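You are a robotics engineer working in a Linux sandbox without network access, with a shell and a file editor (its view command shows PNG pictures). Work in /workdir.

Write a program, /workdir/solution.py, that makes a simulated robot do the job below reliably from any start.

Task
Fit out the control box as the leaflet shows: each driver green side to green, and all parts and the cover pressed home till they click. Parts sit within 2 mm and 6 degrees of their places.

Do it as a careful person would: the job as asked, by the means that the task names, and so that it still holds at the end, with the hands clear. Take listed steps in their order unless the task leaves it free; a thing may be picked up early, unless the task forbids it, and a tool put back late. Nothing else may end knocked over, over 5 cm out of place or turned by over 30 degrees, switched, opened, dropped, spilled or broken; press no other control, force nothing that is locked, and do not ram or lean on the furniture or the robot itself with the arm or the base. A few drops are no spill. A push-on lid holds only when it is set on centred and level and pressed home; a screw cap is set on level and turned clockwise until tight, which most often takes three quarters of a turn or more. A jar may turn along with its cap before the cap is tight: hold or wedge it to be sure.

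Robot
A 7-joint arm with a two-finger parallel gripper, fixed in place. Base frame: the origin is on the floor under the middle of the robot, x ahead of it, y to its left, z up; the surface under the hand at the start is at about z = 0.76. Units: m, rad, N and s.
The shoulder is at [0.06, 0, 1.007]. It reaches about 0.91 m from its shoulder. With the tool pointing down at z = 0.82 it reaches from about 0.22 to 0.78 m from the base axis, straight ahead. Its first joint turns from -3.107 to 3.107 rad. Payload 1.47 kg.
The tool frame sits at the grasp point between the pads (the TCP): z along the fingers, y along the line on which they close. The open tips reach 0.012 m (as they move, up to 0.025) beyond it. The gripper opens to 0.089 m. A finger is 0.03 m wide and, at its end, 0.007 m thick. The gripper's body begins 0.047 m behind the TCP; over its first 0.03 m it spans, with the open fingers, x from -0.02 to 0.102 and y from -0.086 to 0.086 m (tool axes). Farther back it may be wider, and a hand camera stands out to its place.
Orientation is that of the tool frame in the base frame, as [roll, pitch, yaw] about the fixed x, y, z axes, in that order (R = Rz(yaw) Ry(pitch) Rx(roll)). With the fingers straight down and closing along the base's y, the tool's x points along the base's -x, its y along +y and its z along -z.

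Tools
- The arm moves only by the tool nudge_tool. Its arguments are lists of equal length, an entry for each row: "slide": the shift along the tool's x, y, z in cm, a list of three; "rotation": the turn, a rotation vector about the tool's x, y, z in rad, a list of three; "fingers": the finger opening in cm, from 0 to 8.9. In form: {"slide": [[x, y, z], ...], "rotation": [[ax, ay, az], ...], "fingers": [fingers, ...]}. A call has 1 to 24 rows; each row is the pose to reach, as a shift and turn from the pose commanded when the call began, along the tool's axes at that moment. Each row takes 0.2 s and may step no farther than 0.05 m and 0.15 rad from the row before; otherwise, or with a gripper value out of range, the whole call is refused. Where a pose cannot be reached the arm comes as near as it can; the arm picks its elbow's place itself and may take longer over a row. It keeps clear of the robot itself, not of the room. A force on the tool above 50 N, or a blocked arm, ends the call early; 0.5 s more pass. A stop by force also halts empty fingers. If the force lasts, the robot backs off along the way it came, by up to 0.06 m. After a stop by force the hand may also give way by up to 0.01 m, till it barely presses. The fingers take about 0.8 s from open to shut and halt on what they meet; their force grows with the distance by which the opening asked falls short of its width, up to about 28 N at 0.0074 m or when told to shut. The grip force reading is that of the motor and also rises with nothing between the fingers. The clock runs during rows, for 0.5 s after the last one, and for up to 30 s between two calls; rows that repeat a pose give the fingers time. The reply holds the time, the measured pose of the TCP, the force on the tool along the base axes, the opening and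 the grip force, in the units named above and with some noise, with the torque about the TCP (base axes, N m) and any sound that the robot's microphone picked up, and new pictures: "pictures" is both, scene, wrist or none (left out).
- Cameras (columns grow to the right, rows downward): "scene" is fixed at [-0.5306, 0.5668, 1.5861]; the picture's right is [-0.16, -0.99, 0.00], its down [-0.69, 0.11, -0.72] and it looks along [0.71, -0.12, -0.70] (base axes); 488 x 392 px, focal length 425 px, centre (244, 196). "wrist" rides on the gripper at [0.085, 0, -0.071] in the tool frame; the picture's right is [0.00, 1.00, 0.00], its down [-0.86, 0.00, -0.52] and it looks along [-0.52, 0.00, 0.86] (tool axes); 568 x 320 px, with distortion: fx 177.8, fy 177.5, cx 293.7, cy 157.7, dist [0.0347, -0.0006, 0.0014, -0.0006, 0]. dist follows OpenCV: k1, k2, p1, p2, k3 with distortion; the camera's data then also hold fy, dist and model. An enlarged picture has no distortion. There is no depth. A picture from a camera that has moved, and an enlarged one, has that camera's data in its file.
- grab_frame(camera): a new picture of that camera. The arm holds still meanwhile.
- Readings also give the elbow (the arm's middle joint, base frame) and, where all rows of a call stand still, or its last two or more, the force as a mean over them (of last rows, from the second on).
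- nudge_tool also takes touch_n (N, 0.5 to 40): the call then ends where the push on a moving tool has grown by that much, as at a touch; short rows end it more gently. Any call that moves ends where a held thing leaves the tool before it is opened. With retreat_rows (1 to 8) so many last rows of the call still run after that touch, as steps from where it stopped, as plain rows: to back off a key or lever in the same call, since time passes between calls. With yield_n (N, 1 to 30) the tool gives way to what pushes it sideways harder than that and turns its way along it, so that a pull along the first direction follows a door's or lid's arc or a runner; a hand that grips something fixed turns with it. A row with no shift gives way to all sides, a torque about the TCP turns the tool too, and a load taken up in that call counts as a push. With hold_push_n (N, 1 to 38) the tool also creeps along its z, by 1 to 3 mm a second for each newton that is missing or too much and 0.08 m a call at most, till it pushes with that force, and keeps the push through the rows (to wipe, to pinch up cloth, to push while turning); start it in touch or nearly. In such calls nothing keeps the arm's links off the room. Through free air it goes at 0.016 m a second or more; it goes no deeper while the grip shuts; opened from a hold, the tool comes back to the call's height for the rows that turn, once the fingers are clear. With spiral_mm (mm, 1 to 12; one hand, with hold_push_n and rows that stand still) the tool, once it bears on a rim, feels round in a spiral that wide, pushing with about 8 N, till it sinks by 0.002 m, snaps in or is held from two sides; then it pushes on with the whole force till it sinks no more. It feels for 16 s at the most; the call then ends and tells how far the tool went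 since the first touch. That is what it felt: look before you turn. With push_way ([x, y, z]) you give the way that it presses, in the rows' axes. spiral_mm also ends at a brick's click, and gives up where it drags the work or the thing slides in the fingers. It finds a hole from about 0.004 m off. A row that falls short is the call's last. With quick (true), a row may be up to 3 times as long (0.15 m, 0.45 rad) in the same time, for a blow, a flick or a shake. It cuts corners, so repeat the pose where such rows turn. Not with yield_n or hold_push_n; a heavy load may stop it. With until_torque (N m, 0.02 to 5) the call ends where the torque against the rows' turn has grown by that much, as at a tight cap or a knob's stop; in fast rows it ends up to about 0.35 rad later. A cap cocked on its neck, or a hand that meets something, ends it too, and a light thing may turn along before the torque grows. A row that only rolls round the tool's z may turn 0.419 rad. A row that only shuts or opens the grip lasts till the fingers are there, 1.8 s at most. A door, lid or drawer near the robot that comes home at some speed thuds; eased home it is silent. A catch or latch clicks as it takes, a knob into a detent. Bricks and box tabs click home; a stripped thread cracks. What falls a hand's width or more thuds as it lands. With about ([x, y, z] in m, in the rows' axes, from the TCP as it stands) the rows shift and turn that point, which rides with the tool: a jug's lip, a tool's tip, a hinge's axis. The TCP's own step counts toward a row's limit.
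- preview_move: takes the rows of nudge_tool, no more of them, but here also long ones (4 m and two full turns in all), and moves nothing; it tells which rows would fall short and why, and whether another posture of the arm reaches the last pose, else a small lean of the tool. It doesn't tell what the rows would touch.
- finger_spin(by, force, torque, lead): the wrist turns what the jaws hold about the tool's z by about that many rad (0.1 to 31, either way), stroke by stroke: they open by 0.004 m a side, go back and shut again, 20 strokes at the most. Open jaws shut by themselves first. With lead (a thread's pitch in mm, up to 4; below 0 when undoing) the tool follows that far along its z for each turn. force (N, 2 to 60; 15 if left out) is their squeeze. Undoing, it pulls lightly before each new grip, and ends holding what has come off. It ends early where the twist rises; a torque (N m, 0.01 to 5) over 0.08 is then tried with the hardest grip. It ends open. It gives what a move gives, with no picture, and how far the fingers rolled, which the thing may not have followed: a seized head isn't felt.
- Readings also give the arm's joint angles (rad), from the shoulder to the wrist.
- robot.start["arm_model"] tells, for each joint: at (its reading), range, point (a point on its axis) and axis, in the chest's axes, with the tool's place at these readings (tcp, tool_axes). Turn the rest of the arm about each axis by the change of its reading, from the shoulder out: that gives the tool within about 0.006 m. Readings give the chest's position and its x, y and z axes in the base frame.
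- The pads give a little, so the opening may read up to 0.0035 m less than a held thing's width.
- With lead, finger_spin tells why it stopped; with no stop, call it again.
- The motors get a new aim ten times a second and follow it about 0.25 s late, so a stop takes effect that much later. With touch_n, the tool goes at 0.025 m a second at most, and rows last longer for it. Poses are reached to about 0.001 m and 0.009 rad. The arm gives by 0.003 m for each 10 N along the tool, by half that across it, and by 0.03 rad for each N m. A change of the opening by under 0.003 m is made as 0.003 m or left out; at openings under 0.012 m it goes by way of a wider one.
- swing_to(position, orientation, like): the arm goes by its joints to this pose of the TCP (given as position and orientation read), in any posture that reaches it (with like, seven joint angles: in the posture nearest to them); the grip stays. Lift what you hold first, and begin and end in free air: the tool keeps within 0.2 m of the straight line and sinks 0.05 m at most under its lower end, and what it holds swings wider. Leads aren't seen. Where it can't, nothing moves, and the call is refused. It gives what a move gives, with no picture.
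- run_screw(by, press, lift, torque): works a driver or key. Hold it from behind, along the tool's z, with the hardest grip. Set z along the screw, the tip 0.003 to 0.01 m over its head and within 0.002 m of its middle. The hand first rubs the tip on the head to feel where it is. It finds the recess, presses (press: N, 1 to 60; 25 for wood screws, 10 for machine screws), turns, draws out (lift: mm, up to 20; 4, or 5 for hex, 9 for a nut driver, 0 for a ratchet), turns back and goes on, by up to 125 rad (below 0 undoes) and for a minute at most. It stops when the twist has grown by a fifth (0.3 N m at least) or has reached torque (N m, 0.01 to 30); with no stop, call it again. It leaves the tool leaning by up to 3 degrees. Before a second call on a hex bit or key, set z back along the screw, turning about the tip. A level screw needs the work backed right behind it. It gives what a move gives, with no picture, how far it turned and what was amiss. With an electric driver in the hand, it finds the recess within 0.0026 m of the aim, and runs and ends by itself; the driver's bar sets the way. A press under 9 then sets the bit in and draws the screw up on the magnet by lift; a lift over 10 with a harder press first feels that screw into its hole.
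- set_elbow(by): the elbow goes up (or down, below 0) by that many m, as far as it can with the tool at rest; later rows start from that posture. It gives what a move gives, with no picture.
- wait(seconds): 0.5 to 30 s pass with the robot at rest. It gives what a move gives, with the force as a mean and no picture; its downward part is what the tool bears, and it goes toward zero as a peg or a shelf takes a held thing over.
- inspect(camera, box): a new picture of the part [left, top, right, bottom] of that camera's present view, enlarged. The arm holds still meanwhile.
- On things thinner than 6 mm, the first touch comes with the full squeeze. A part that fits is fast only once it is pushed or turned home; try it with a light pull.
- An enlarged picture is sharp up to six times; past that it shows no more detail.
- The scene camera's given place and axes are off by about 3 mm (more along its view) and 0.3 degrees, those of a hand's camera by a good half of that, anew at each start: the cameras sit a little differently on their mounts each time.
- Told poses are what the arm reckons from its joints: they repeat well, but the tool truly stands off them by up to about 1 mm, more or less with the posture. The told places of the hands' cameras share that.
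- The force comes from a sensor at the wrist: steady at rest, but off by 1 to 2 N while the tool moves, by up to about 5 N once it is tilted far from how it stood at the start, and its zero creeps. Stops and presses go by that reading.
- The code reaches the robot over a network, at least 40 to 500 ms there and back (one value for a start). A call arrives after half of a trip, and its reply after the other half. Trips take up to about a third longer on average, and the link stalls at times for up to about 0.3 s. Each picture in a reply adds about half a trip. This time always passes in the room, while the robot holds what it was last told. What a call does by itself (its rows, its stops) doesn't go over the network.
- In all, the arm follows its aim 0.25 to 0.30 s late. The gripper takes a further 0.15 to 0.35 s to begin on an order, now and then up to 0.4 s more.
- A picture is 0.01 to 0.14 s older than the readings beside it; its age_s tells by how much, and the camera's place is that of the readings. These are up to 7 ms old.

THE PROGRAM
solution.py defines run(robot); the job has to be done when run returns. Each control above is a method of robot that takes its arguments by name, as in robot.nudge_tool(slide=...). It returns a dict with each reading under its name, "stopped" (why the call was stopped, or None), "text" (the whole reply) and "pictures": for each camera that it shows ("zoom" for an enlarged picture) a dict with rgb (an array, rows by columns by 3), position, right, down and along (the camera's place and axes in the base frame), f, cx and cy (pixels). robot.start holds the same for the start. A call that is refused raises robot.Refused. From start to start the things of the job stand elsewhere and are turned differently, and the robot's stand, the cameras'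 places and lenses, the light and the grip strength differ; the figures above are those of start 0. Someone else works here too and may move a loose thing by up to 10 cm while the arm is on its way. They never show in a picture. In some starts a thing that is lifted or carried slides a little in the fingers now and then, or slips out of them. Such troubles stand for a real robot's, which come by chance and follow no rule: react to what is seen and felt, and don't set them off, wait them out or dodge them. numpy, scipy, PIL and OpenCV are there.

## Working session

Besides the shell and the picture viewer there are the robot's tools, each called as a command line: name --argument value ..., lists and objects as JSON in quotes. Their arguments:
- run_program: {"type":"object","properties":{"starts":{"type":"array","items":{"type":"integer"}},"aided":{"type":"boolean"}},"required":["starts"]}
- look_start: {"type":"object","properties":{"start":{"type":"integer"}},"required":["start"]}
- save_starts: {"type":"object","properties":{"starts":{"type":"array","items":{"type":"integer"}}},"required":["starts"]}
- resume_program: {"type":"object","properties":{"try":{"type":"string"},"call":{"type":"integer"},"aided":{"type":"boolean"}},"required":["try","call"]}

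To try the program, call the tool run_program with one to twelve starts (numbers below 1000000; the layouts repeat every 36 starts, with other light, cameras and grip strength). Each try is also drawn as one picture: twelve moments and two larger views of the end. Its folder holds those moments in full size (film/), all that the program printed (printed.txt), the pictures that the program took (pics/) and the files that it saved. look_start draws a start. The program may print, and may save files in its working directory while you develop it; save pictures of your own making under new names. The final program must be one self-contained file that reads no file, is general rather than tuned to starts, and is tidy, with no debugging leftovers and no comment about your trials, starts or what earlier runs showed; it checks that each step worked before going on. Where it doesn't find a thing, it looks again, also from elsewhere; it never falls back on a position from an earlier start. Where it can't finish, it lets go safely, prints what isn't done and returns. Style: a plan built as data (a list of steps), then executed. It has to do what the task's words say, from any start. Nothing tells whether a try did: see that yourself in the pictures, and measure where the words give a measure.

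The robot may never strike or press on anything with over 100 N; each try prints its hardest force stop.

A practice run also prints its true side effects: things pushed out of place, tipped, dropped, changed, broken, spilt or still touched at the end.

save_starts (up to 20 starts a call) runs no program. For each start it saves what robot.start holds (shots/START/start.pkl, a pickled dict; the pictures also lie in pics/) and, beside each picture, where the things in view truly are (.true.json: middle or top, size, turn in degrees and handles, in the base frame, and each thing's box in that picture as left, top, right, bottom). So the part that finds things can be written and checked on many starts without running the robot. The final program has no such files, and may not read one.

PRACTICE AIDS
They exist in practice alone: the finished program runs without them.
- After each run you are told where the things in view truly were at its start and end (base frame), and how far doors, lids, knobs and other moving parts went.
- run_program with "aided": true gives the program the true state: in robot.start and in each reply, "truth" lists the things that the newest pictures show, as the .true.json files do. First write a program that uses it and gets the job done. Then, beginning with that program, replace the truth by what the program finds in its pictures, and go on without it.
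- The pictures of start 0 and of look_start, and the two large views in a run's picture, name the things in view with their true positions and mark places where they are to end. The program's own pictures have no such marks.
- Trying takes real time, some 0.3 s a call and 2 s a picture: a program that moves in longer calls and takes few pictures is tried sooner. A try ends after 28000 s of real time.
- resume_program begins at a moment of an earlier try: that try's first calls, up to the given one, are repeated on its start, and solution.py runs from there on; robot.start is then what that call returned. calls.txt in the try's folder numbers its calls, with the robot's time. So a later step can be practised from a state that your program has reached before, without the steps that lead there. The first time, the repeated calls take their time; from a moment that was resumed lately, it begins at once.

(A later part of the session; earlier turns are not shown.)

```bash
cd /workdir && cat src/c_vision.py
```

```text
# ---------------------------------------------------------------- pictures

# Each colour: middle and half width of its hue (degrees), then ranges of saturation and brightness.
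COLOURS = {
    "purple": (274, 22, 0.33, 2, 0.1, 2),
    "lilac": (276, 18, 0.16, 2, 0.55, 2),
    "peach": (37, 9, 0.15, 0.62, 0.85, 2),
    "red": (357, 11, 0.55, 2, 0.25, 2),
    "yellow": (51, 10, 0.5, 2, 0.5, 2),
    "blue": (219, 16, 0.45, 2, 0.15, 2),
    "green": (120, 34, 0.42, 2, 0.2, 2),
    "teal": (178, 16, 0.5, 2, 0.3, 2),
    "board": (150, 24, 0.4, 2, 0.06, 0.5),
    "black": (0, 200, -1, 0.5, -1, 0.36),
    "dark": (0, 200, -1, 2, -1, 0.17),
    "white": (0, 200, -1, 0.27, 0.45, 2),
    "dusky": (24, 30, 0.1, 0.7, 0.2, 0.62),
    "tan": (25, 9, 0.53, 0.9, 0.35, 2),
    "pink": (332, 26, 0.12, 0.5, 0.35, 2),
}
# What else a colour may look like, in deep shade or in glare.
GUISES = {"black": "dark", "purple": "lilac", "orange": "glint"}
# Colours close to the bench's: ranges of hue and richness, counted from the wood nearby.
NEAR_WOOD = {"wood": (-9, 8, -0.18, 0.13), "orange": (-19, 14, 0.11, 2), "brass": (8, 38, -0.4, 0.15)}
# How much a smooth patch of a driver's colour counts, and how much a ribbed patch of no clear colour.
DRIVER_SIGNS = {"purple": (0.7, 0.15), "orange": (0.25, 0.4)}


def within(value, low, high, blur):
    return np.clip(np.minimum(value - low, high - value) / (2 * blur) + 0.5, 0, 1)


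def camera_pose(picture):
    pose = shift(1000 * np.array(picture["position"]))
    pose[:3, :3] = Rotation.from_matrix(np.array([picture[k] for k in ("right", "down", "along")]).T).as_matrix()
    return pose


class View:
    """A picture without distortion, with the camera's pose and the things known to be in its way."""

    def __init__(self, picture, told, mount, gain, others=()):
        self.told, self.pose, self.others = told, told @ mount, others
        self.focal, self.centre = picture["f"], np.array([picture["cx"], picture["cy"]]) - 0.5
        self.rgb = cv2.GaussianBlur(picture["rgb"] * np.float32(gain / 255), (0, 0), 0.7)
        self.tones = np.sqrt(self.rgb)
        hue, self.saturation, self.brightness = cv2.split(cv2.cvtColor(self.rgb, cv2.COLOR_RGB2HSV))
        self.hue = hue - 18 * (self.brightness - 0.7)
        self.richness = self.saturation + 0.3 * self.brightness
        self.maps = {}

    @property
    def eye(self):
        return self.pose[:3, 3]

    def colour(self, name):
        """For each pixel, from 0 to 1, how well it fits a colour."""
        if name not in self.maps:
            guise = self.colour(GUISES[name]) * (1 - self.colour("ground")) if name in GUISES else 0
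            self.maps[name] = np.maximum(self.classify(name), guise)
        return self.maps[name]

    def beyond_wood(self, values, usual):
        """How far the values lie above those of the wood around each pixel."""
        tan = self.colour("tan") * (np.abs(self.richness - 0.89) < 0.11)
        return values - (cv2.blur(values * tan, (151, 151)) + 0.03 * usual) / (cv2.blur(tan, (151, 151)) + 0.03)

    def classify(self, name):
        if name == "ground":
            return np.maximum(self.colour("wood"), self.colour("pink"))
        if name == "smoke":
            return self.colour("dusky") * (1 - self.colour("wood"))
        if name == "edge":
            return within(cv2.morphologyEx(self.tones, cv2.MORPH_GRADIENT, np.ones((5, 5))).max(2), 0.11, 2, 0.04)
        if name == "ribbed":
            return cv2.erode(self.colour("edge"), np.ones((8, 8)))
        if name == "glint":
            return self.colour("peach") * cv2.dilate(self.colour("edge"), np.ones((9, 9)))
        if name in NEAR_WOOD:
            hue = self.beyond_wood(self.hue, 25)
            richness = self.beyond_wood(self.richness, 0.88)
            return (within(hue, *NEAR_WOOD[name][:2], 2.5) * within(richness, *NEAR_WOOD[name][2:], 0.04)
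                    * (1 - self.colour("dark")))
        middle, half, *ranges = COLOURS[name]
        return (within(wrap(self.hue - middle, 360), -half, half, 3) * within(self.saturation, *ranges[:2], 0.06)
                * within(self.brightness, *ranges[2:], 0.05))

    def evidence(self, name):
        """For each pixel, how much it speaks for (1) or against (-1) a surface of that colour."""
        if (name,) not in self.maps:
            glare = 0.55 * self.colour("white") if name in GUISES else 0
            other = (1 - self.colour("ground")) * (0.45 + 0.7 * self.colour("dark") + glare)
            self.maps[name,] = np.maximum(2 * self.colour(name), other) - 1
        return self.maps[name,]

    def project(self, points):
        seen = (points - self.eye) @ self.pose[:3, :3]
        return seen[..., :2] / np.maximum(seen[..., 2:], 1e-3) * self.focal + self.centre

    def shows(self, points):
        pixels = self.project(points)
        return ((pixels > 2) & (pixels < np.array(self.rgb.shape[1::-1]) - 3)).all(-1)

    def outline(self, shape, pose):
        """A picture that is 1 within a thing's outline, and a little beyond."""
        hull = cv2.convexHull(np.int32(np.clip(self.project(carry(pose, shape.corners)), -9999, 9999)))
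        return cv2.polylines(cv2.fillConvexPoly(np.zeros_like(self.hue), hull, 1.0), [hull], True, 1.0, 4)

    def uncovered(self, name):
        """A colour where it doesn't belong to one of the known things."""
        known = [self.outline(shape, pose) for shape, pose in self.others if name in shape.colours]
        return self.colour(name) * (1 - np.max(known + [np.zeros_like(self.hue)], 0))

    def signs(self, name):
        """Signs of a loose part of some colour. A driver's may be lost in glare, but its fins and pins still show."""
        if name not in DRIVER_SIGNS:
            return self.uncovered(name)
        (smooth, faded), ribbed = DRIVER_SIGNS[name], self.colour("ribbed")
        foreign = sum(map(self.colour, {*DRIVER_SIGNS, "red", "yellow", "blue", "pink", "board"} - {name}))
        known = sum(self.outline(*other) for other in self.others)
        return (self.uncovered(name) * np.clip(2 * cv2.blur(ribbed, (11, 11)), smooth, 1)
                + faded * ribbed * np.clip(1 - 3 * cv2.blur(foreign, (11, 11)) - known, 0, 1))

    def sample(self, image, points):
        """The image's values where a table of points is seen; 0 outside the picture."""
        pixels = self.project(points).astype(np.float32)
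        return cv2.remap(image, pixels[..., 0], pixels[..., 1], cv2.INTER_LINEAR)


# ---------------------------------------------------------------- fitting shapes to pictures

Matches = namedtuple("Matches", "points normals offsets weights")


def depth_of(things, eye, rays):
    """Distance, in ray lengths, to the nearest of some (shape, pose) pairs."""
    hits = [shape.cast(carry(inverse(pose), eye), rays @ pose[:3, :3])[0] for shape, pose in things]
    return np.min(hits + [np.full(len(rays), np.inf)], 0)


def visible_edges(view, shape, pose):
    """Points on the edges in sight: place, direction, normal, and the colours on both sides."""
    eye = carry(inverse(pose), view.eye)
    rays = shape.edge_points - eye
    normals = np.cross(shape.edge_ways, unit(rays))
    keep = np.flatnonzero(view.shows(carry(pose, shape.edge_points)) & (np.linalg.norm(normals, axis=1) > 0.3))
    keep = keep[shape.cast(eye, rays[keep])[0] > 0.9997]
    rays, normals, ways = rays[keep], unit(normals[keep]), shape.edge_ways[keep]
    colours, faces, clear = [], [], True
    for side in (-0.25, 0.25):
        _, block, face = shape.cast(eye, rays + side * normals)
        colours.append(np.where(block < 0, -1, shape.colour[block]))
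        faces.append(face)
        clear &= depth_of(view.others, view.eye, (rays + 3 * side * normals) @ pose[:3, :3].T) > 1
    keep = clear & ((colours[0] != colours[1]) | ((faces[0] != faces[1]) & (colours[0] >= 0)))
    return (carry(pose, eye + rays[keep]), ways[keep] @ pose[:3, :3].T, normals[keep] @ pose[:3, :3].T,
            colours[0][keep], colours[1][keep])


def match_edges(view, shape, pose, reach):
    """How far, across each edge in sight, the best fitting edge of the picture lies."""
    points, ways, normals, before, after = visible_edges(view, shape, pose)
    if not len(points):
        return Matches(points, normals, np.zeros(0), np.zeros(0))
    pixel = np.linalg.norm(points.mean(0) - view.eye) / view.focal
    step = max(pixel / 2, reach / 14)
    count = max(int(reach / step), 2)
    offsets = np.arange(-count - 5, count + 6) * step
    lines = points[:, None] + offsets[:, None] * normals[:, None]
    tones = sum(view.sample(view.tones, lines + k * pixel * ways[:, None]) for k in (-2, 0, 2)) / 3
    slope = np.linalg.norm(tones[:, 5:-3] - tones[:, 3:-5], axis=2)
    fits = np.array([view.sample(view.colour(name), lines) for name in shape.colours])
    rows = np.arange(len(points))
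    one, other = fits[before, rows], fits[after, rows]
    one, other = np.where(before[:, None] < 0, 1 - other, one), np.where(after[:, None] < 0, 1 - one, other)
    agree = (0.3 + np.maximum(one[:, :-10], one[:, 2:-8])) * (0.3 + np.maximum(other[:, 10:], other[:, 8:-2])) / 1.69
    left, middle, right = slope[:, :-2], slope[:, 1:-1], slope[:, 2:]
    quality = ((middle >= left) & (middle >= right)) * middle / (middle + 0.03) * agree
    best = (quality * np.exp(-(offsets[5:-5] / max(reach, 2 * step)) ** 2)).argmax(1)
    left, middle, right = left[rows, best], middle[rows, best], right[rows, best]
    found = offsets[best + 5] + step * np.clip((right - left) / (2 * (2 * middle - left - right) + 1e-6), -1, 1)
    return Matches(points, normals, found, quality[rows, best] * np.where(before == after, 0.4, 1))


def motion_rows(matches, frame):
    """How each match's offset changes with a small shift and turn along and about a frame's axes."""
    normals = matches.normals @ frame[:3, :3]
    return np.c_[normals, np.cross(carry(inverse(frame), matches.points), normals)]


def robust_step(rows, offsets, weights, scale, slack, drift):
    """The small motion that best explains the offsets, held back by a prior of the given slack."""
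    step, prior = np.zeros(rows.shape[1]), 1 / np.asarray(slack, float) ** 2
    for _ in range(5):
        trust = weights / (1 + ((offsets - rows @ step) / scale) ** 2) / (4 * scale) ** 2
        step = np.linalg.solve((rows.T * trust) @ rows + np.diag(prior), (rows.T * trust) @ offsets - prior * drift)
    return step


def moved(pose, step):
    return pose @ shift(step[:3]) @ turn(step[3:])


FREE = (20, 20, 20, 0.5, 0.5, 0.5)
RESTING = (20, 20, 0.5, 1e-4, 1e-4, 0.5)
FLAT = (20, 20, 0.01, 1e-4, 1e-4, 0.5)


def fit(shape, pose, views, reaches, slack=FREE, level=False):
    """The pose near the given one at which the shape's edges lie on those of the pictures.

    The slack says how freely it may shift and turn, in its own axes or else in the room's.
    """
    drift = np.zeros(6)
    for reach in reaches:
        matches = Matches(*map(np.concatenate, zip(*[match_edges(v, shape, pose, reach) for v in views])))
        frame = shift(carry(pose, shape.middle)) if level else pose @ shift(shape.middle)
        step = robust_step(motion_rows(matches, frame), matches.offsets, matches.weights, reach / 3, slack, drift)
        pose, drift = moved(frame, step) @ inverse(frame) @ pose, drift + step
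    return pose


def support(shape, pose, views, reach=0.6):
    """How well, from 0 to 1, the pictures bear out the shape's edges."""
    matches = Matches(*map(np.concatenate, zip(*[match_edges(v, shape, pose, reach) for v in views])))
    return (matches.weights * np.exp(-(matches.offsets / (0.7 * reach)) ** 2)).sum() / (len(matches.weights) + 10)


def facing(eye, point):
    """A frame at a point with its z away from the eye."""
    frame = shift(point)
    along = unit(point - eye)
    across = unit(np.cross(along, X if abs(along[0]) < 0.9 else Y))
    frame[:3, :3] = np.array([across, np.cross(along, across), along]).T
    return frame


def square(count, pitch):
    steps = (np.arange(count) - (count - 1) / 2) * pitch
    return sheet(steps, steps, 0)


def colour_score(shape, pose, view):
    """The evidence for the shape's colours, summed over its outline, per mm squared."""
    pitch = shape.radius / 16
    points = carry(facing(view.eye, carry(pose, shape.middle)), square(34, pitch))
    rays = (points - view.eye).reshape(-1, 3)
    hit, block, _ = shape.cast(carry(inverse(pose), view.eye), rays @ pose[:3, :3])
    seen = np.flatnonzero(np.isfinite(hit) & view.shows(view.eye + rays))
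    values = np.array([view.sample(view.evidence(name), points).ravel() for name in shape.colours])
    return values[shape.colour[block[seen]], seen].sum() * pitch ** 2


def colour_rating(shape, pose, views):
    """The evidence for the shape's colours, on the scale of the support for its edges."""
    return 0.25 * sum(colour_score(shape, pose, view) for view in views) / shape.radius ** 2


def standing_rating(shape, pose, view):
    """How well a wide picture shows a big thing, with the bench all round it."""
    outline = view.outline(shape, pose)
    around = cv2.dilate(outline, np.ones((13, 13))) > outline
    return ((support(shape, pose, [view], 3) + colour_score(shape, pose, view) / 5e4)
            * (0.5 + view.colour("ground")[around].sum() / (around.sum() + 1)))


@lru_cache(None)
def portraits(shape):
    """Small pictures of a shape's colours from all round, and the frames that they were drawn in."""
    k = np.arange(200) + 0.5
    up = 1 - k / 100
    ways = np.c_[np.sqrt(1 - up ** 2) * np.cos(2.4 * k), np.sqrt(1 - up ** 2) * np.sin(2.4 * k), up]
    frames, pictures = [], []
    for eye in shape.middle + 175 * ways:
        frames.append(facing(eye, shape.middle))
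        _, block, _ = shape.cast(eye, carry(frames[-1], square(48, shape.radius / 24)).reshape(-1, 3) - eye)
        colours = np.where(block < 0, -1, shape.colour[block]).reshape(24, 2, 24, 2)
        pictures.append([(colours == c).mean((1, 3)) for c in range(len(shape.colours))])
    return frames, np.array(pictures, np.float32).reshape(len(frames), -1)


def rough_poses(shape, view, near, count):
    """The unlike poses, near a point, in which the shape's colours fit the picture best."""
    frames, pictures = portraits(shape)
    pitch, slide = shape.radius / 12, 8
    maps = [cv2.GaussianBlur(view.evidence(name), (0, 0), 1.2) for name in shape.colours]
    found = []
    for roll in np.arange(36) * np.pi / 18:
        frame = facing(view.eye, near) @ turn(roll * Z)
        patch = np.array([view.sample(m, carry(frame, square(24 + 2 * slide, pitch))) for m in maps])
        windows = sliding_window_view(patch, (24, 24), (1, 2)).transpose(1, 2, 0, 3, 4)
        scores = pictures @ windows.reshape(-1, pictures.shape[1]).T
        for k in np.argsort(-scores.max(1))[:12]:
            offset = (np.array(divmod(scores[k].argmax(), 2 * slide + 1)) - slide) * pitch
            found.append((scores[k].max(), frame @ shift([*offset, 0]) @ inverse(frames[k])))
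    poses = []
    for _, pose in sorted(found, key=lambda f: -f[0]):
        if len(poses) < count and all(np.trace(pose[:3, :3].T @ p[:3, :3]) < 2.85 for p in poses):
            poses.append(pose)
    return poses


def colour_shares(shape, pose, view, colour):
    """How much of the colour seen around a shape lies within its outline, and how much of the outline it fills."""
    points = carry(facing(view.eye, carry(pose, shape.middle)), square(50, shape.radius / 16))
    rays = (points - view.eye).reshape(-1, 3)
    seen = view.sample(view.uncovered(colour), points).ravel()
    inside = seen[np.isfinite(depth_of([(shape, pose)], view.eye, rays))]
    return inside.sum() / (seen.sum() + 10), inside.sum() / (len(inside) + 1)


def find_pose(shape, views, near, things, expected, guesses):
    """How well the pictures show a loose part near a point, among known things, and its pose.

    Poses in which it is expected are favoured; guesses from earlier pictures are only tried as well.
    """
    def along_sight(pose, view, floor):
        way = unit(carry(pose, shape.middle) - view.eye)
        return shift(way * (floor - shape.lowest(pose)) / way[2]) @ pose

    def rated(pose, slack, bonus, give=1.5):
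        pose = fit(shape, pose, views, (2.5, 1.8, 1.2, 0.8), slack, level=True)
        corners = carry(pose, shape.corners)
        sunk = np.clip((surface(things, corners) - corners[:, 2]).max() - give, 0, 5)
        score = bonus * support(shape, pose, views) - 0.04 * sunk
        return score + colour_rating(shape, pose, views), score, pose

    def tried(pose, view):
        floor = surface(things, carry(pose, [shape.middle]))[0]
        rest = along_sight(shape.settled(pose, shape.lowest(pose)), view, floor)
        return [rated(pose, FREE, 1), rated(rest, RESTING, 1.15)]

    results = [rated(pose, RESTING, 1.5, PIN + 1.5) for pose in expected]
    for pose in guesses:
        results += tried(pose, views[0])
    lowest = surface(things, near + square(3, 12).reshape(-1, 3)).min()
    for view in views:
        for pose in rough_poses(shape, view, near, 4):
            poses = [along_sight(pose, view, lowest + rise) for rise in (0, 3, 6, 10, 15, 20, 26)]
            results += tried(max(poses, key=lambda p: colour_rating(shape, p, views)), view)
    best = max(results, key=lambda result: result[0])[2]
    for axis, view in product((X, Y, Z), views):
        results += tried(best @ turn_about(shape.middle, np.pi * axis), view)
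    dice = np.random.default_rng(0)
    for k in range(24):
        results.sort(key=lambda result: -result[0])
        pose = results[k % 3][2]
        jolt = shift(dice.normal(0, (0.8, 0.8, 2))) @ turn_about(carry(pose, shape.middle), dice.normal(0, 0.1, 3))
        results += tried(jolt @ pose, views[k % 2])
    return max(results, key=lambda result: result[0])[1:]


def peaks(scores, spacing, count):
    """The indices of the highest points of a map, each some way from the others."""
    scores, found = scores.copy(), []
    for _ in range(count):
        i, j = np.unravel_index(scores.argmax(), scores.shape)
        found.append((i, j))
        scores[max(i - spacing, 0):i + spacing + 1, max(j - spacing, 0):j + spacing + 1] = -np.inf
    return found


def standing_poses(shape, view, grid, count, unseen=-0.8):
    """The likeliest poses of a big thing on the bench, within a grid of points 4 mm apart.

    `unseen` is the evidence that is assumed outside the picture.
    """
    raised = grid + Z * 0.75 * shape.hi[:, 2].max()
    maps = [view.sample(view.evidence(name) - unseen, raised) + unseen for name in shape.colours]
    maps.append(0.5 * view.sample(view.colour("ground") - 0.5, grid))
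    margin, eye = int(shape.radius / 4) + 2, 3000 * Z
    maps = [np.pad(m, margin, "edge") for m in maps]
    yaws, scores = np.arange(72) * np.pi / 36, []
    for yaw in yaws:
        points = carry(turn(-yaw * Z), square(2 * margin + 1, 4))
        block = shape.cast(eye, points.reshape(-1, 3) - eye)[1].reshape(points.shape[:2])
        colours = np.where(block < 0, len(shape.colours), shape.colour[block])
        colours[np.linalg.norm(points, axis=2) > 4 * margin] = -1
        scores.append(sum(cv2.matchTemplate(m, np.float32(colours == k), cv2.TM_CCORR) for k, m in enumerate(maps)))
    scores, grid_yaw = np.array(scores), heading(grid[1, 0] - grid[0, 0])
    return [shift(grid[i, j]) @ turn(Z * (grid_yaw + yaws[scores[:, i, j].argmax()]))
            for i, j in peaks(scores.max(0), 15, count)]


def spots(view, colour, grid):
    """Part-sized patches of a colour within a grid of points 2 mm apart, as (score, place) pairs."""
    seen = view.sample(view.signs(colour), grid)
    _, patch, sizes, _ = cv2.connectedComponentsWithStats(cv2.dilate(np.uint8(seen > 0.5), np.ones((2, 2))))
    seen[(patch > 0) & (sizes[patch, 2:4].max(2) > 22)] *= 0.2
    radii = 2 * np.linalg.norm(square(29, 1), axis=2)
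    ring = within(radii, 19, 27, 1)
    scores = (cv2.filter2D(seen, -1, 4 * within(radii, -9, 13, 4))
              * (0.15 + cv2.filter2D(view.sample(view.colour("ground"), grid), -1, ring / ring.sum()) ** 2))
    scores *= scores >= cv2.dilate(scores, np.ones((5, 5)))
    return [(scores[p], grid[p]) for p in peaks(scores, 9, 6) if scores[p] > 8]


def perched_poses(views, near):
    """Poses of the cover as it may lie aslant on something near a point, found from its fan's white grille."""
    radii = 2 * np.linalg.norm(square(29, 1), axis=2)
    disc, ring = within(radii, -9, 17, 1), within(radii, 21, 27, 1)
    grids = np.array([near * [1, 1, 0] + Z * (BENCH + height) + square(130, 2) for height in range(56, 104, 2)])
    scores = []
    for view in views:
        wires = np.maximum(view.tones.min(2) - cv2.GaussianBlur(view.tones.min(2), (0, 0), 4), 0)
        scores.append([cv2.filter2D(view.sample(wires, g), -1, disc / disc.sum() - ring / ring.sum()) for g in grids])
    grille, slants = grids.reshape(-1, 3)[np.min(scores, 0).argmax()], np.arange(-4, 5) * 0.13
    poses = [shift(grille) @ turn(slant) @ turn(yaw * Z) @ shift(-58 * Z)
             for slant, yaw in product(lattice(slants, slants, [0]), np.arange(18) * np.pi / 18)]
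    poses = [pose for pose in poses if -5 < COVER.lowest(pose) - BENCH < (22 if pose[2, 2] > 0.999 else 6)]
    poses.sort(key=lambda pose: -support(COVER, pose, views, 4))
    return [fit(COVER, pose, views, (6, 4, 3, 2, 1.5, 1), (5, 5, 5, 0.2, 0.2, 0.2)) for pose in poses[:8]]


def tumbled_poses(views, near):
    """Poses of the cover as it may lie on its back, or stand on one of its walls, near a point."""
    found = []
    for roll in (np.pi * X, np.pi / 2 * X, np.pi / 2 * Y):
        lying = COVER.settled(turn(roll) @ shift(-COVER.middle))
        poses = [shift(place * [1, 1, 0]) @ turn(yaw * Z) @ lying
                 for place, yaw in product(near + square(7, 14).reshape(-1, 3), np.arange(24) * np.pi / 12)]
        poses.sort(key=lambda pose: -colour_rating(COVER, pose, views))
        found += [fit(COVER, pose, views, (12, 9, 6, 4, 3), FLAT, level=True) for pose in poses[:8]]
    best = max(found, key=lambda pose: support(COVER, pose, views, 3))
    found += [COVER.settled(best @ shift(step * way)) for step, way in product((-16, -8, 8, 16), (X, Y, Z))]
    return [fit(COVER, pose, views, (5, 4, 3, 2, 1.5, 1), (5, 5, 2, 0.02, 0.02, 0.2), level=True) for pose in found]


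def leaflet_poses(view, grid):
    """For each of some turns, where within a grid of points the leaflet would cover the most white."""
    face, places = lattice([0], np.linspace(-205, 205, 21), np.linspace(5, 295, 10)), grid.reshape(-1, 3)
    for yaw in heading(grid[1, 0] - grid[0, 0]) + np.arange(-3, 4) * 0.1:
        axes = turn(yaw * Z) @ turn(LEAFLET_LEAN * Y)
        scores = view.sample(view.evidence("white"), places[:, None] + carry(axes, face)).sum(1)
        yield shift(places[scores.argmax()]) @ axes


def front_edge(view):
    """A frame on the bench's front edge, x pointing into the bench, and the edge's contrast."""
    chroma = view.saturation * within(view.hue, 10, 40, 3)
    lines = sheet(np.arange(250, 760, 4), np.arange(-450, 451, 10), BENCH)
    found = []
    for angle in np.radians(np.arange(-80, 81)):
        points = carry(turn(angle * Z), lines)
        values, seen = view.sample(chroma, points), view.shows(points)
        step = ((values[3:] - values[:-3]) * (seen[3:] & seen[:-3])).mean(1)
        found.append((step.max(), angle, 256 + 4 * step.argmax()))
    contrast, angle, distance = max(found)
    return turn(angle * Z) @ shift([distance, 0, BENCH]), contrast


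def calibrate(shape, pose, views):
    """The error of the camera's mount, found together with the pose of a thing on the bench."""
    mount, drift = np.eye(4), np.zeros(12)
    slack = FLAT + (2, 2, 3, 0.004, 0.004, 0.004)
    for reach in (5, 4, 3, 2, 1.5, 1, 0.8, 0.6):
        rows, offsets, weights = [], [], []
        for view in views:
            view.pose = view.told @ mount
            matches = match_edges(view, shape, pose, reach)
            rows.append(np.c_[motion_rows(matches, pose), -motion_rows(matches, view.pose)])
            offsets.append(matches.offsets)
            weights.append(matches.weights / 4)
        step = robust_step(*map(np.concatenate, (rows, offsets, weights)), reach / 3, slack, drift)
        pose, mount, drift = moved(pose, step[:6]), moved(mount, step[6:]), drift + step
    return pose, mount
```

```bash
cd /workdir && cat src/b_shapes.py; cat dev/lib.py dev/pics.py; sed -n 1,75p dev/dbg.py
```

```text
# ---------------------------------------------------------------- the things
# A part's origin is the middle of the face that sits on its socket; its pins point along -z.

PIN = 5.5


def driver_shape(colour):
    blocks = [(-7.6, 7.6, -10.15, 10.15, 2.5, 4.1, colour), (-5, 5, -3, 9, 4.1, 7.1, colour)]
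    blocks += [(-5, 5, y, y + 1, 7.1, 17.1, colour) for y in np.linspace(-3, 8, 5)]
    for side, strip in ((-1, "green"), (1, "black")):
        blocks += [(side * 5.1, side * 7.6, -10.15, 10.15, *z, strip) for z in ((0, 2.5), (4.1, 4.9))]
        blocks += [(side * 6.03, side * 6.67, y - 0.32, y + 0.32, -PIN, 0, "brass")
                   for y in 2.54 * (np.arange(8) - 3.5)]
    return Shape(blocks, 1.4)


def fuse_shape(colour):
    return Shape([(-1.8, 1.8, -9.25, 9.25, 0, 10.5, colour), (-2.5, 2.5, -9.55, 9.55, 10.5, 12.3, colour)]
                 + [(-0.32, 0.32, side * 2.1, side * 7.25, -PIN, 0, "brass") for side in (-1, 1)], 0.8)


def relay_shape():
    return Shape([(-7.6, 7.6, -11.2, 11.2, 0, 24.9, "blue")]
                 + [(x * 4.1, x * 4.9, y * 3.2, y * 8.1, -PIN, 0, "brass") for x in (-1, 1) for y in (-1, 1)], 0.9)


def box_shape():
    blocks = [(-70, 70, -52.5, 52.5, 0, 14, "black"), (-64.8, 64.8, -47.3, 47.3, 14, 18.3, "board")]
    for side in (-1, 1):
        blocks += [(side * 64.8, side * 66.9, -49.4, 49.4, 14, 19, "black"),
                   (-64.8, 64.8, side * 47.3, side * 49.4, 14, 19, "black")]
    for x in (-45, -15, 15, 45):
        blocks += [(x - 10.05, x, 12.45, 37.55, 18.3, 27, "green"), (x, x + 10.05, 12.45, 37.55, 18.3, 27, "black")]
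    for x, half_x, half_y in ((-45, 3.8, 10.65), (-17, 3.8, 10.65), (16, 8.3, 11.4)):
        blocks.append((x - half_x, x + half_x, -21 - half_y, -21 + half_y, 18.3, 27, "white"))
    return Shape(blocks, 2.5)


def tray_shape():
    nests = [(x, 27.5, 10, 12.6) for x in (-68, -22.7, 22.7, 68)]
    nests += [(-54, -27.5, 8.3, 11.4), (0, -27.5, 3.8, 10.7), (54, -27.5, 3.8, 10.7)]
    return Shape([(-87.5, 87.5, -49.5, 49.5, 0, 5, "pink")]
                 + [(x - a, x + a, y - b, y + b, 5, 12, "pink") for x, y, a, b in nests], 3)


BOX, TRAY = box_shape(), tray_shape()
COVER = Shape([(-70, 70, -52.5, 52.5, 0, 43, "smoke"), (-19.8, 19.8, -19.8, 19.8, 43, 57, "black")], 2.5)
COVER_SEAT = shift(16 * Z)

# Two other things lean over the bench: the leaflet, and the test cradle's clear clamp with its red knob.
LEAFLET = Shape([(-2, 2, -210, 210, 0, 302, "white")], 12)
LEAFLET_LEAN = 0.52
CRADLE = Shape([(-50, 50, -55, 55, 0, 12, "teal"), (-26, 16, 46, 53, 12, 38, "teal")], 2.5)
KNOB = lattice([-9, -1], [80, 90], [111, 121])
CLAMP = np.r_[lattice([-32, 22], [45, 53], [34]), lattice([-32, 22], [70, 77], [131]),
              lattice([-14, 4], [92, 97], [103, 128])]

# bite: how far above the seat the fingers' corner goes in a grip from the side.
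# solid: the share of its outline that its colour fills at the least.
Part = namedtuple("Part", "name shape colour seat keyed bite solid", defaults=[0.6])


def driver(name, shape, colour, x):
    return Part(name, shape, colour, shift([x, 25, 27]), True, 5.0, 0.18)


MOTOR_DRIVER = driver_shape("purple")
PARTS = [
    driver("X driver", MOTOR_DRIVER, "purple", -45),
    driver("Y driver", MOTOR_DRIVER, "purple", -15),
    driver("Z driver", MOTOR_DRIVER, "purple", 15),
    driver("extruder driver", driver_shape("orange"), "orange", 45),
    Part("10 A fuse", fuse_shape("red"), "red", shift([-45, -21, 27]), False, 6.0),
    Part("20 A fuse", fuse_shape("yellow"), "yellow", shift([-17, -21, 27]), False, 6.0),
    Part("bed relay", relay_shape(), "blue", shift([16, -21, 27]), False, 10.0),
]
import glob,os,sys
os.chdir('/tmp')
_src=''.join(open(f).read() for f in sorted(glob.glob('/workdir/src/*.py')))+open('/workdir/dev/dbg.py').read()
exec(compile(_src,'src','exec'),globals())
import builtins
print=builtins.print
def load(run):
    f=open('/workdir/runs/%s/data.pkl'%run,'rb')
    while f.peek(1):
        d=_U(f).load()
        yield from (d if isinstance(d,list) else [d])
class Stub:
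    start=None; Refused=RuntimeError
def offline(key):
    job=restore(Stub(),key); job.arm.route=[]
    def follow(poses,**k):
        a=job.arm; a.route=list(poses); a.aim=a.pose=a.route[-1]; a.tip=carry(a.pose,TIP); a.joints=a.joints.copy(); a.joints[6]=-a.wrist(a.pose)[1]; return False
    job.arm.follow=follow
    return job
import sys,cv2,numpy as np
# pics.py run:idx ... -> /tmp/m.png
ims=[]
for a in sys.argv[1:]:
    r,i=a.split(':'); P=np.load('/workdir/runs/%s/ov.npy'%r)
    lo,hi=(i.split('-')*2)[:2]; ims+=list(P[int(lo):int(hi)+1])
ims+=[0*ims[0]]*(-len(ims)%6)
cv2.imwrite('/tmp/m.png',np.concatenate([np.concatenate(ims[i:i+6],1) for i in range(0,len(ims),6)]))


import pickle,time,functools,os,glob as _glob
np.set_printoptions(precision=2,suppress=True,linewidth=200)
GAIN=[1.]; LOG=open('log.txt','w'); PICS=[]; T0=time.time(); TRUTH={}; DATA=[]; CLOCK=[0]; COUNT=[None]; CUR=[None]
def log(*a): __builtins__['print'](*a,file=LOG) if isinstance(__builtins__,dict) else __builtins__.print(*a,file=LOG); LOG.flush()
def print(*a): log('>>',*a,'[t=%.0f call %s]'%(CLOCK[0],COUNT[0] and COUNT[0].n))
_vi=View.__init__
def _init(self,picture,*k): _vi(self,picture,*k); self.pic={**picture,'gain':k[2]}
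View.__init__=_init
def _overlay(v,things,around,size,out=200,label=''):
    im=(v.rgb[...,::-1]*255).clip(0,255).astype(np.uint8)
    c=v.project(around); h=size/2*v.focal/np.linalg.norm(around-v.eye); sc=out/2/h
    M=np.array([[sc,0,out/2-sc*c[0]],[0,sc,out/2-sc*c[1]]]); im=cv2.warpAffine(im,M,(out,out),flags=cv2.INTER_CUBIC)
    for sh,p in things:
        for q in v.project(visible_edges(v,sh,p)[0]): cv2.circle(im,tuple(int(x) for x in np.round((M@[*q,1])*4)),2,(255,255,0),-1,cv2.LINE_AA,2)
    cv2.putText(im,'%d %s'%(len(PICS),label),(3,14),0,0.45,(0,0,0),3); cv2.putText(im,'%d %s'%(len(PICS),label),(3,14),0,0.45,(255,255,255),1)
    PICS.append(im)
def _save():
    for k in range(0,len(PICS),40):
        P=PICS[k:k+40]; P=P+[np.zeros_like(P[0])]*(-len(P)%8)
        cv2.imwrite('ov%d.png'%(k//40),np.concatenate([np.concatenate(P[i:i+8],1) for i in range(0,len(P),8)]))
    np.save('ov.npy',np.array(PICS))
def _desc(p): return '%s tilt %.0f head %.0f'%(p[:3,3].round(0),np.degrees(np.arccos(np.clip(p[2,2],-1,1))),np.degrees(heading(p[:3,0] if abs(p[2,2])>.7 else p[:3,2])))
def _wrap(cls,name,after=None):
    f=getattr(cls,name)
    @functools.wraps(f)
    def g(self,*a,**k):
        r=f(self,*a,**k)
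        if after: after(self,r,*a,**k)
        else: log('  ',name)
        return r
    setattr(cls,name,g)
_read=Arm.read
def _rd(self,r):
    s=_read(self,r); tx=r.get('text',''); CLOCK[0]=r['clock']
    snd=[l for l in tx.split('\n') if 'heard' in l]
    if (s and 'as much as was asked' not in s) or (snd and 'snap' not in snd[0]): log('     STOP',s and s[:70],snd,'tip',self.tip.round(0),'F',self.force,'w',self.width)
    return s
Arm.read=_rd
NM={'purple':'motor driver','orange':'extruder driver','red':'ten-amp fuse','yellow':'twenty-amp fuse','blue':'bed relay'}
def _true(name,point):
    C=[t for t in TRUTH.get('t',[]) if t['name']==name]
    return min(C,key=lambda t:np.linalg.norm(np.array(t['centre'])*1000-point)) if C else None
_fp=find_pose
def find_pose(shape,views,near,things,expected,guesses):
    r=_fp(shape,views,near,things,expected,guesses); _keep(dict(kind='pose',shape=shape,views=views,near=near,things=things,expected=expected,truth=TRUTH.get('t',[]),result=r)); return r
def _keep(d):
    with open('data.pkl','ab') as f: _P(f).dump(d)
def _ex(self,r,part,near):
    e=''
    if r[1] is not None:
        mid=carry(r[1],part.shape.middle); t=_true(NM[part.colour],mid)
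        if t:
            d=mid-np.array(t['centre'])*1000; dt=np.degrees(np.arccos(np.clip(r[1][2,2],-1,1)))-t['tilt']
            e='err %.1f,%.0f'%(np.linalg.norm(d),dt)+(' WRONG' if (np.linalg.norm(d)>4 or abs(dt)>7) and r[0]>.28 else '')
        _overlay(self.fresh[1],[(part.shape,r[1])],mid,56,label='%.2f'%r[0])
    log('  examine',near.round(0),'%.2f'%r[0],_desc(r[1]) if r[1] is not None else '',e,'pic',len(PICS)-1)
_wrap(Hand,'examine',_ex)
def _ch(s,r,o):
    g,c=r
    if isinstance(g,Shove): log('   shove %.1f tip'%c,carry(g.tool,TIP).round(0),'z',g.tool[:3,2].round(2),'cam %.1f open %d'%(heading(g.tool[:3,0]),g.opening),g.push.round(0),'risk %.1f %.1f %.1f'%(s.finger_risk(g.tool[None],[g.opening])[0],s.room.body_risk([g.tool])[0],s.room.overhang_risk([g.tool])[0]))
    elif g: log('   grasp %.1f tip'%c,carry(g.tool,TIP).round(0),'z',g.tool[:3,2].round(2),'cam %.1f open %.0f/%.0f cov %.2f strain %.1f'%(heading(g.tool[:3,0]),g.opening,g.width,coverage(g.tool,g.cheeks),s.arm.strain(g.tool)),'risk %.1f %.1f'%(s.finger_risk(g.tool[None],[g.opening])[0],s.room.body_risk([g.tool])[0]),'%.1f'%s.room.overhang_risk([g.tool])[0])
_wrap(Hand,'choose',_ch)
_wrap(Hand,'lift_alone',lambda s,r:log('   weight %.2f'%(s.tare-s.arm.force[2])))
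_wrap(Hand,'shove',lambda s,r,part,pose,*a:log('   SHOVE',pose[:3,3].round(0),'->',s.last_seen.round(0),'z',s.arm.pose[:3,2].round(2)))
_fe=Arm.feel
def _feel(self,goal,*a,**k):
    r=_fe(self,goal,*a,**k); d=self.pose[2,3]-goal[2,3]
    if d>7: log('     early touch %.1f'%d,self.force)
    return r
Arm.feel=_feel
_wrap(Hand,'close_on',lambda s,r,*a,**k:log('   gripped w %.1f held'%s.arm.width,s.held[:3,3].round(1)))
_wrap(Hand,'choose_stage',lambda s,r:log('stage',s.stage[:3,3].round(0),'head %.2f'%heading(s.stage[:3,0]),'edge',s.room.edge[:3,3].round(0),'cover',s.room.poses[COVER][:3,3].round(0),'box',s.room.poses[BOX][:3,3].round(0),'mount',s.arm.mount[:3,3].round(1)))
_wrap(Room,'survey'); _wrap(Hand,'put_aside')
```

```bash
cd /workdir && python3 dev/pics.py 064_start272:0-2 064_start272:23-30 064_start272:162-162 064_start276:29-34; ls runs/064_start272/pics | head -5; ls runs/064_start272/pics | wc -l
```

```text
000_scene.json
000_scene.png
000_wrist.json
000_wrist.png
006_zoom.json
2390
```

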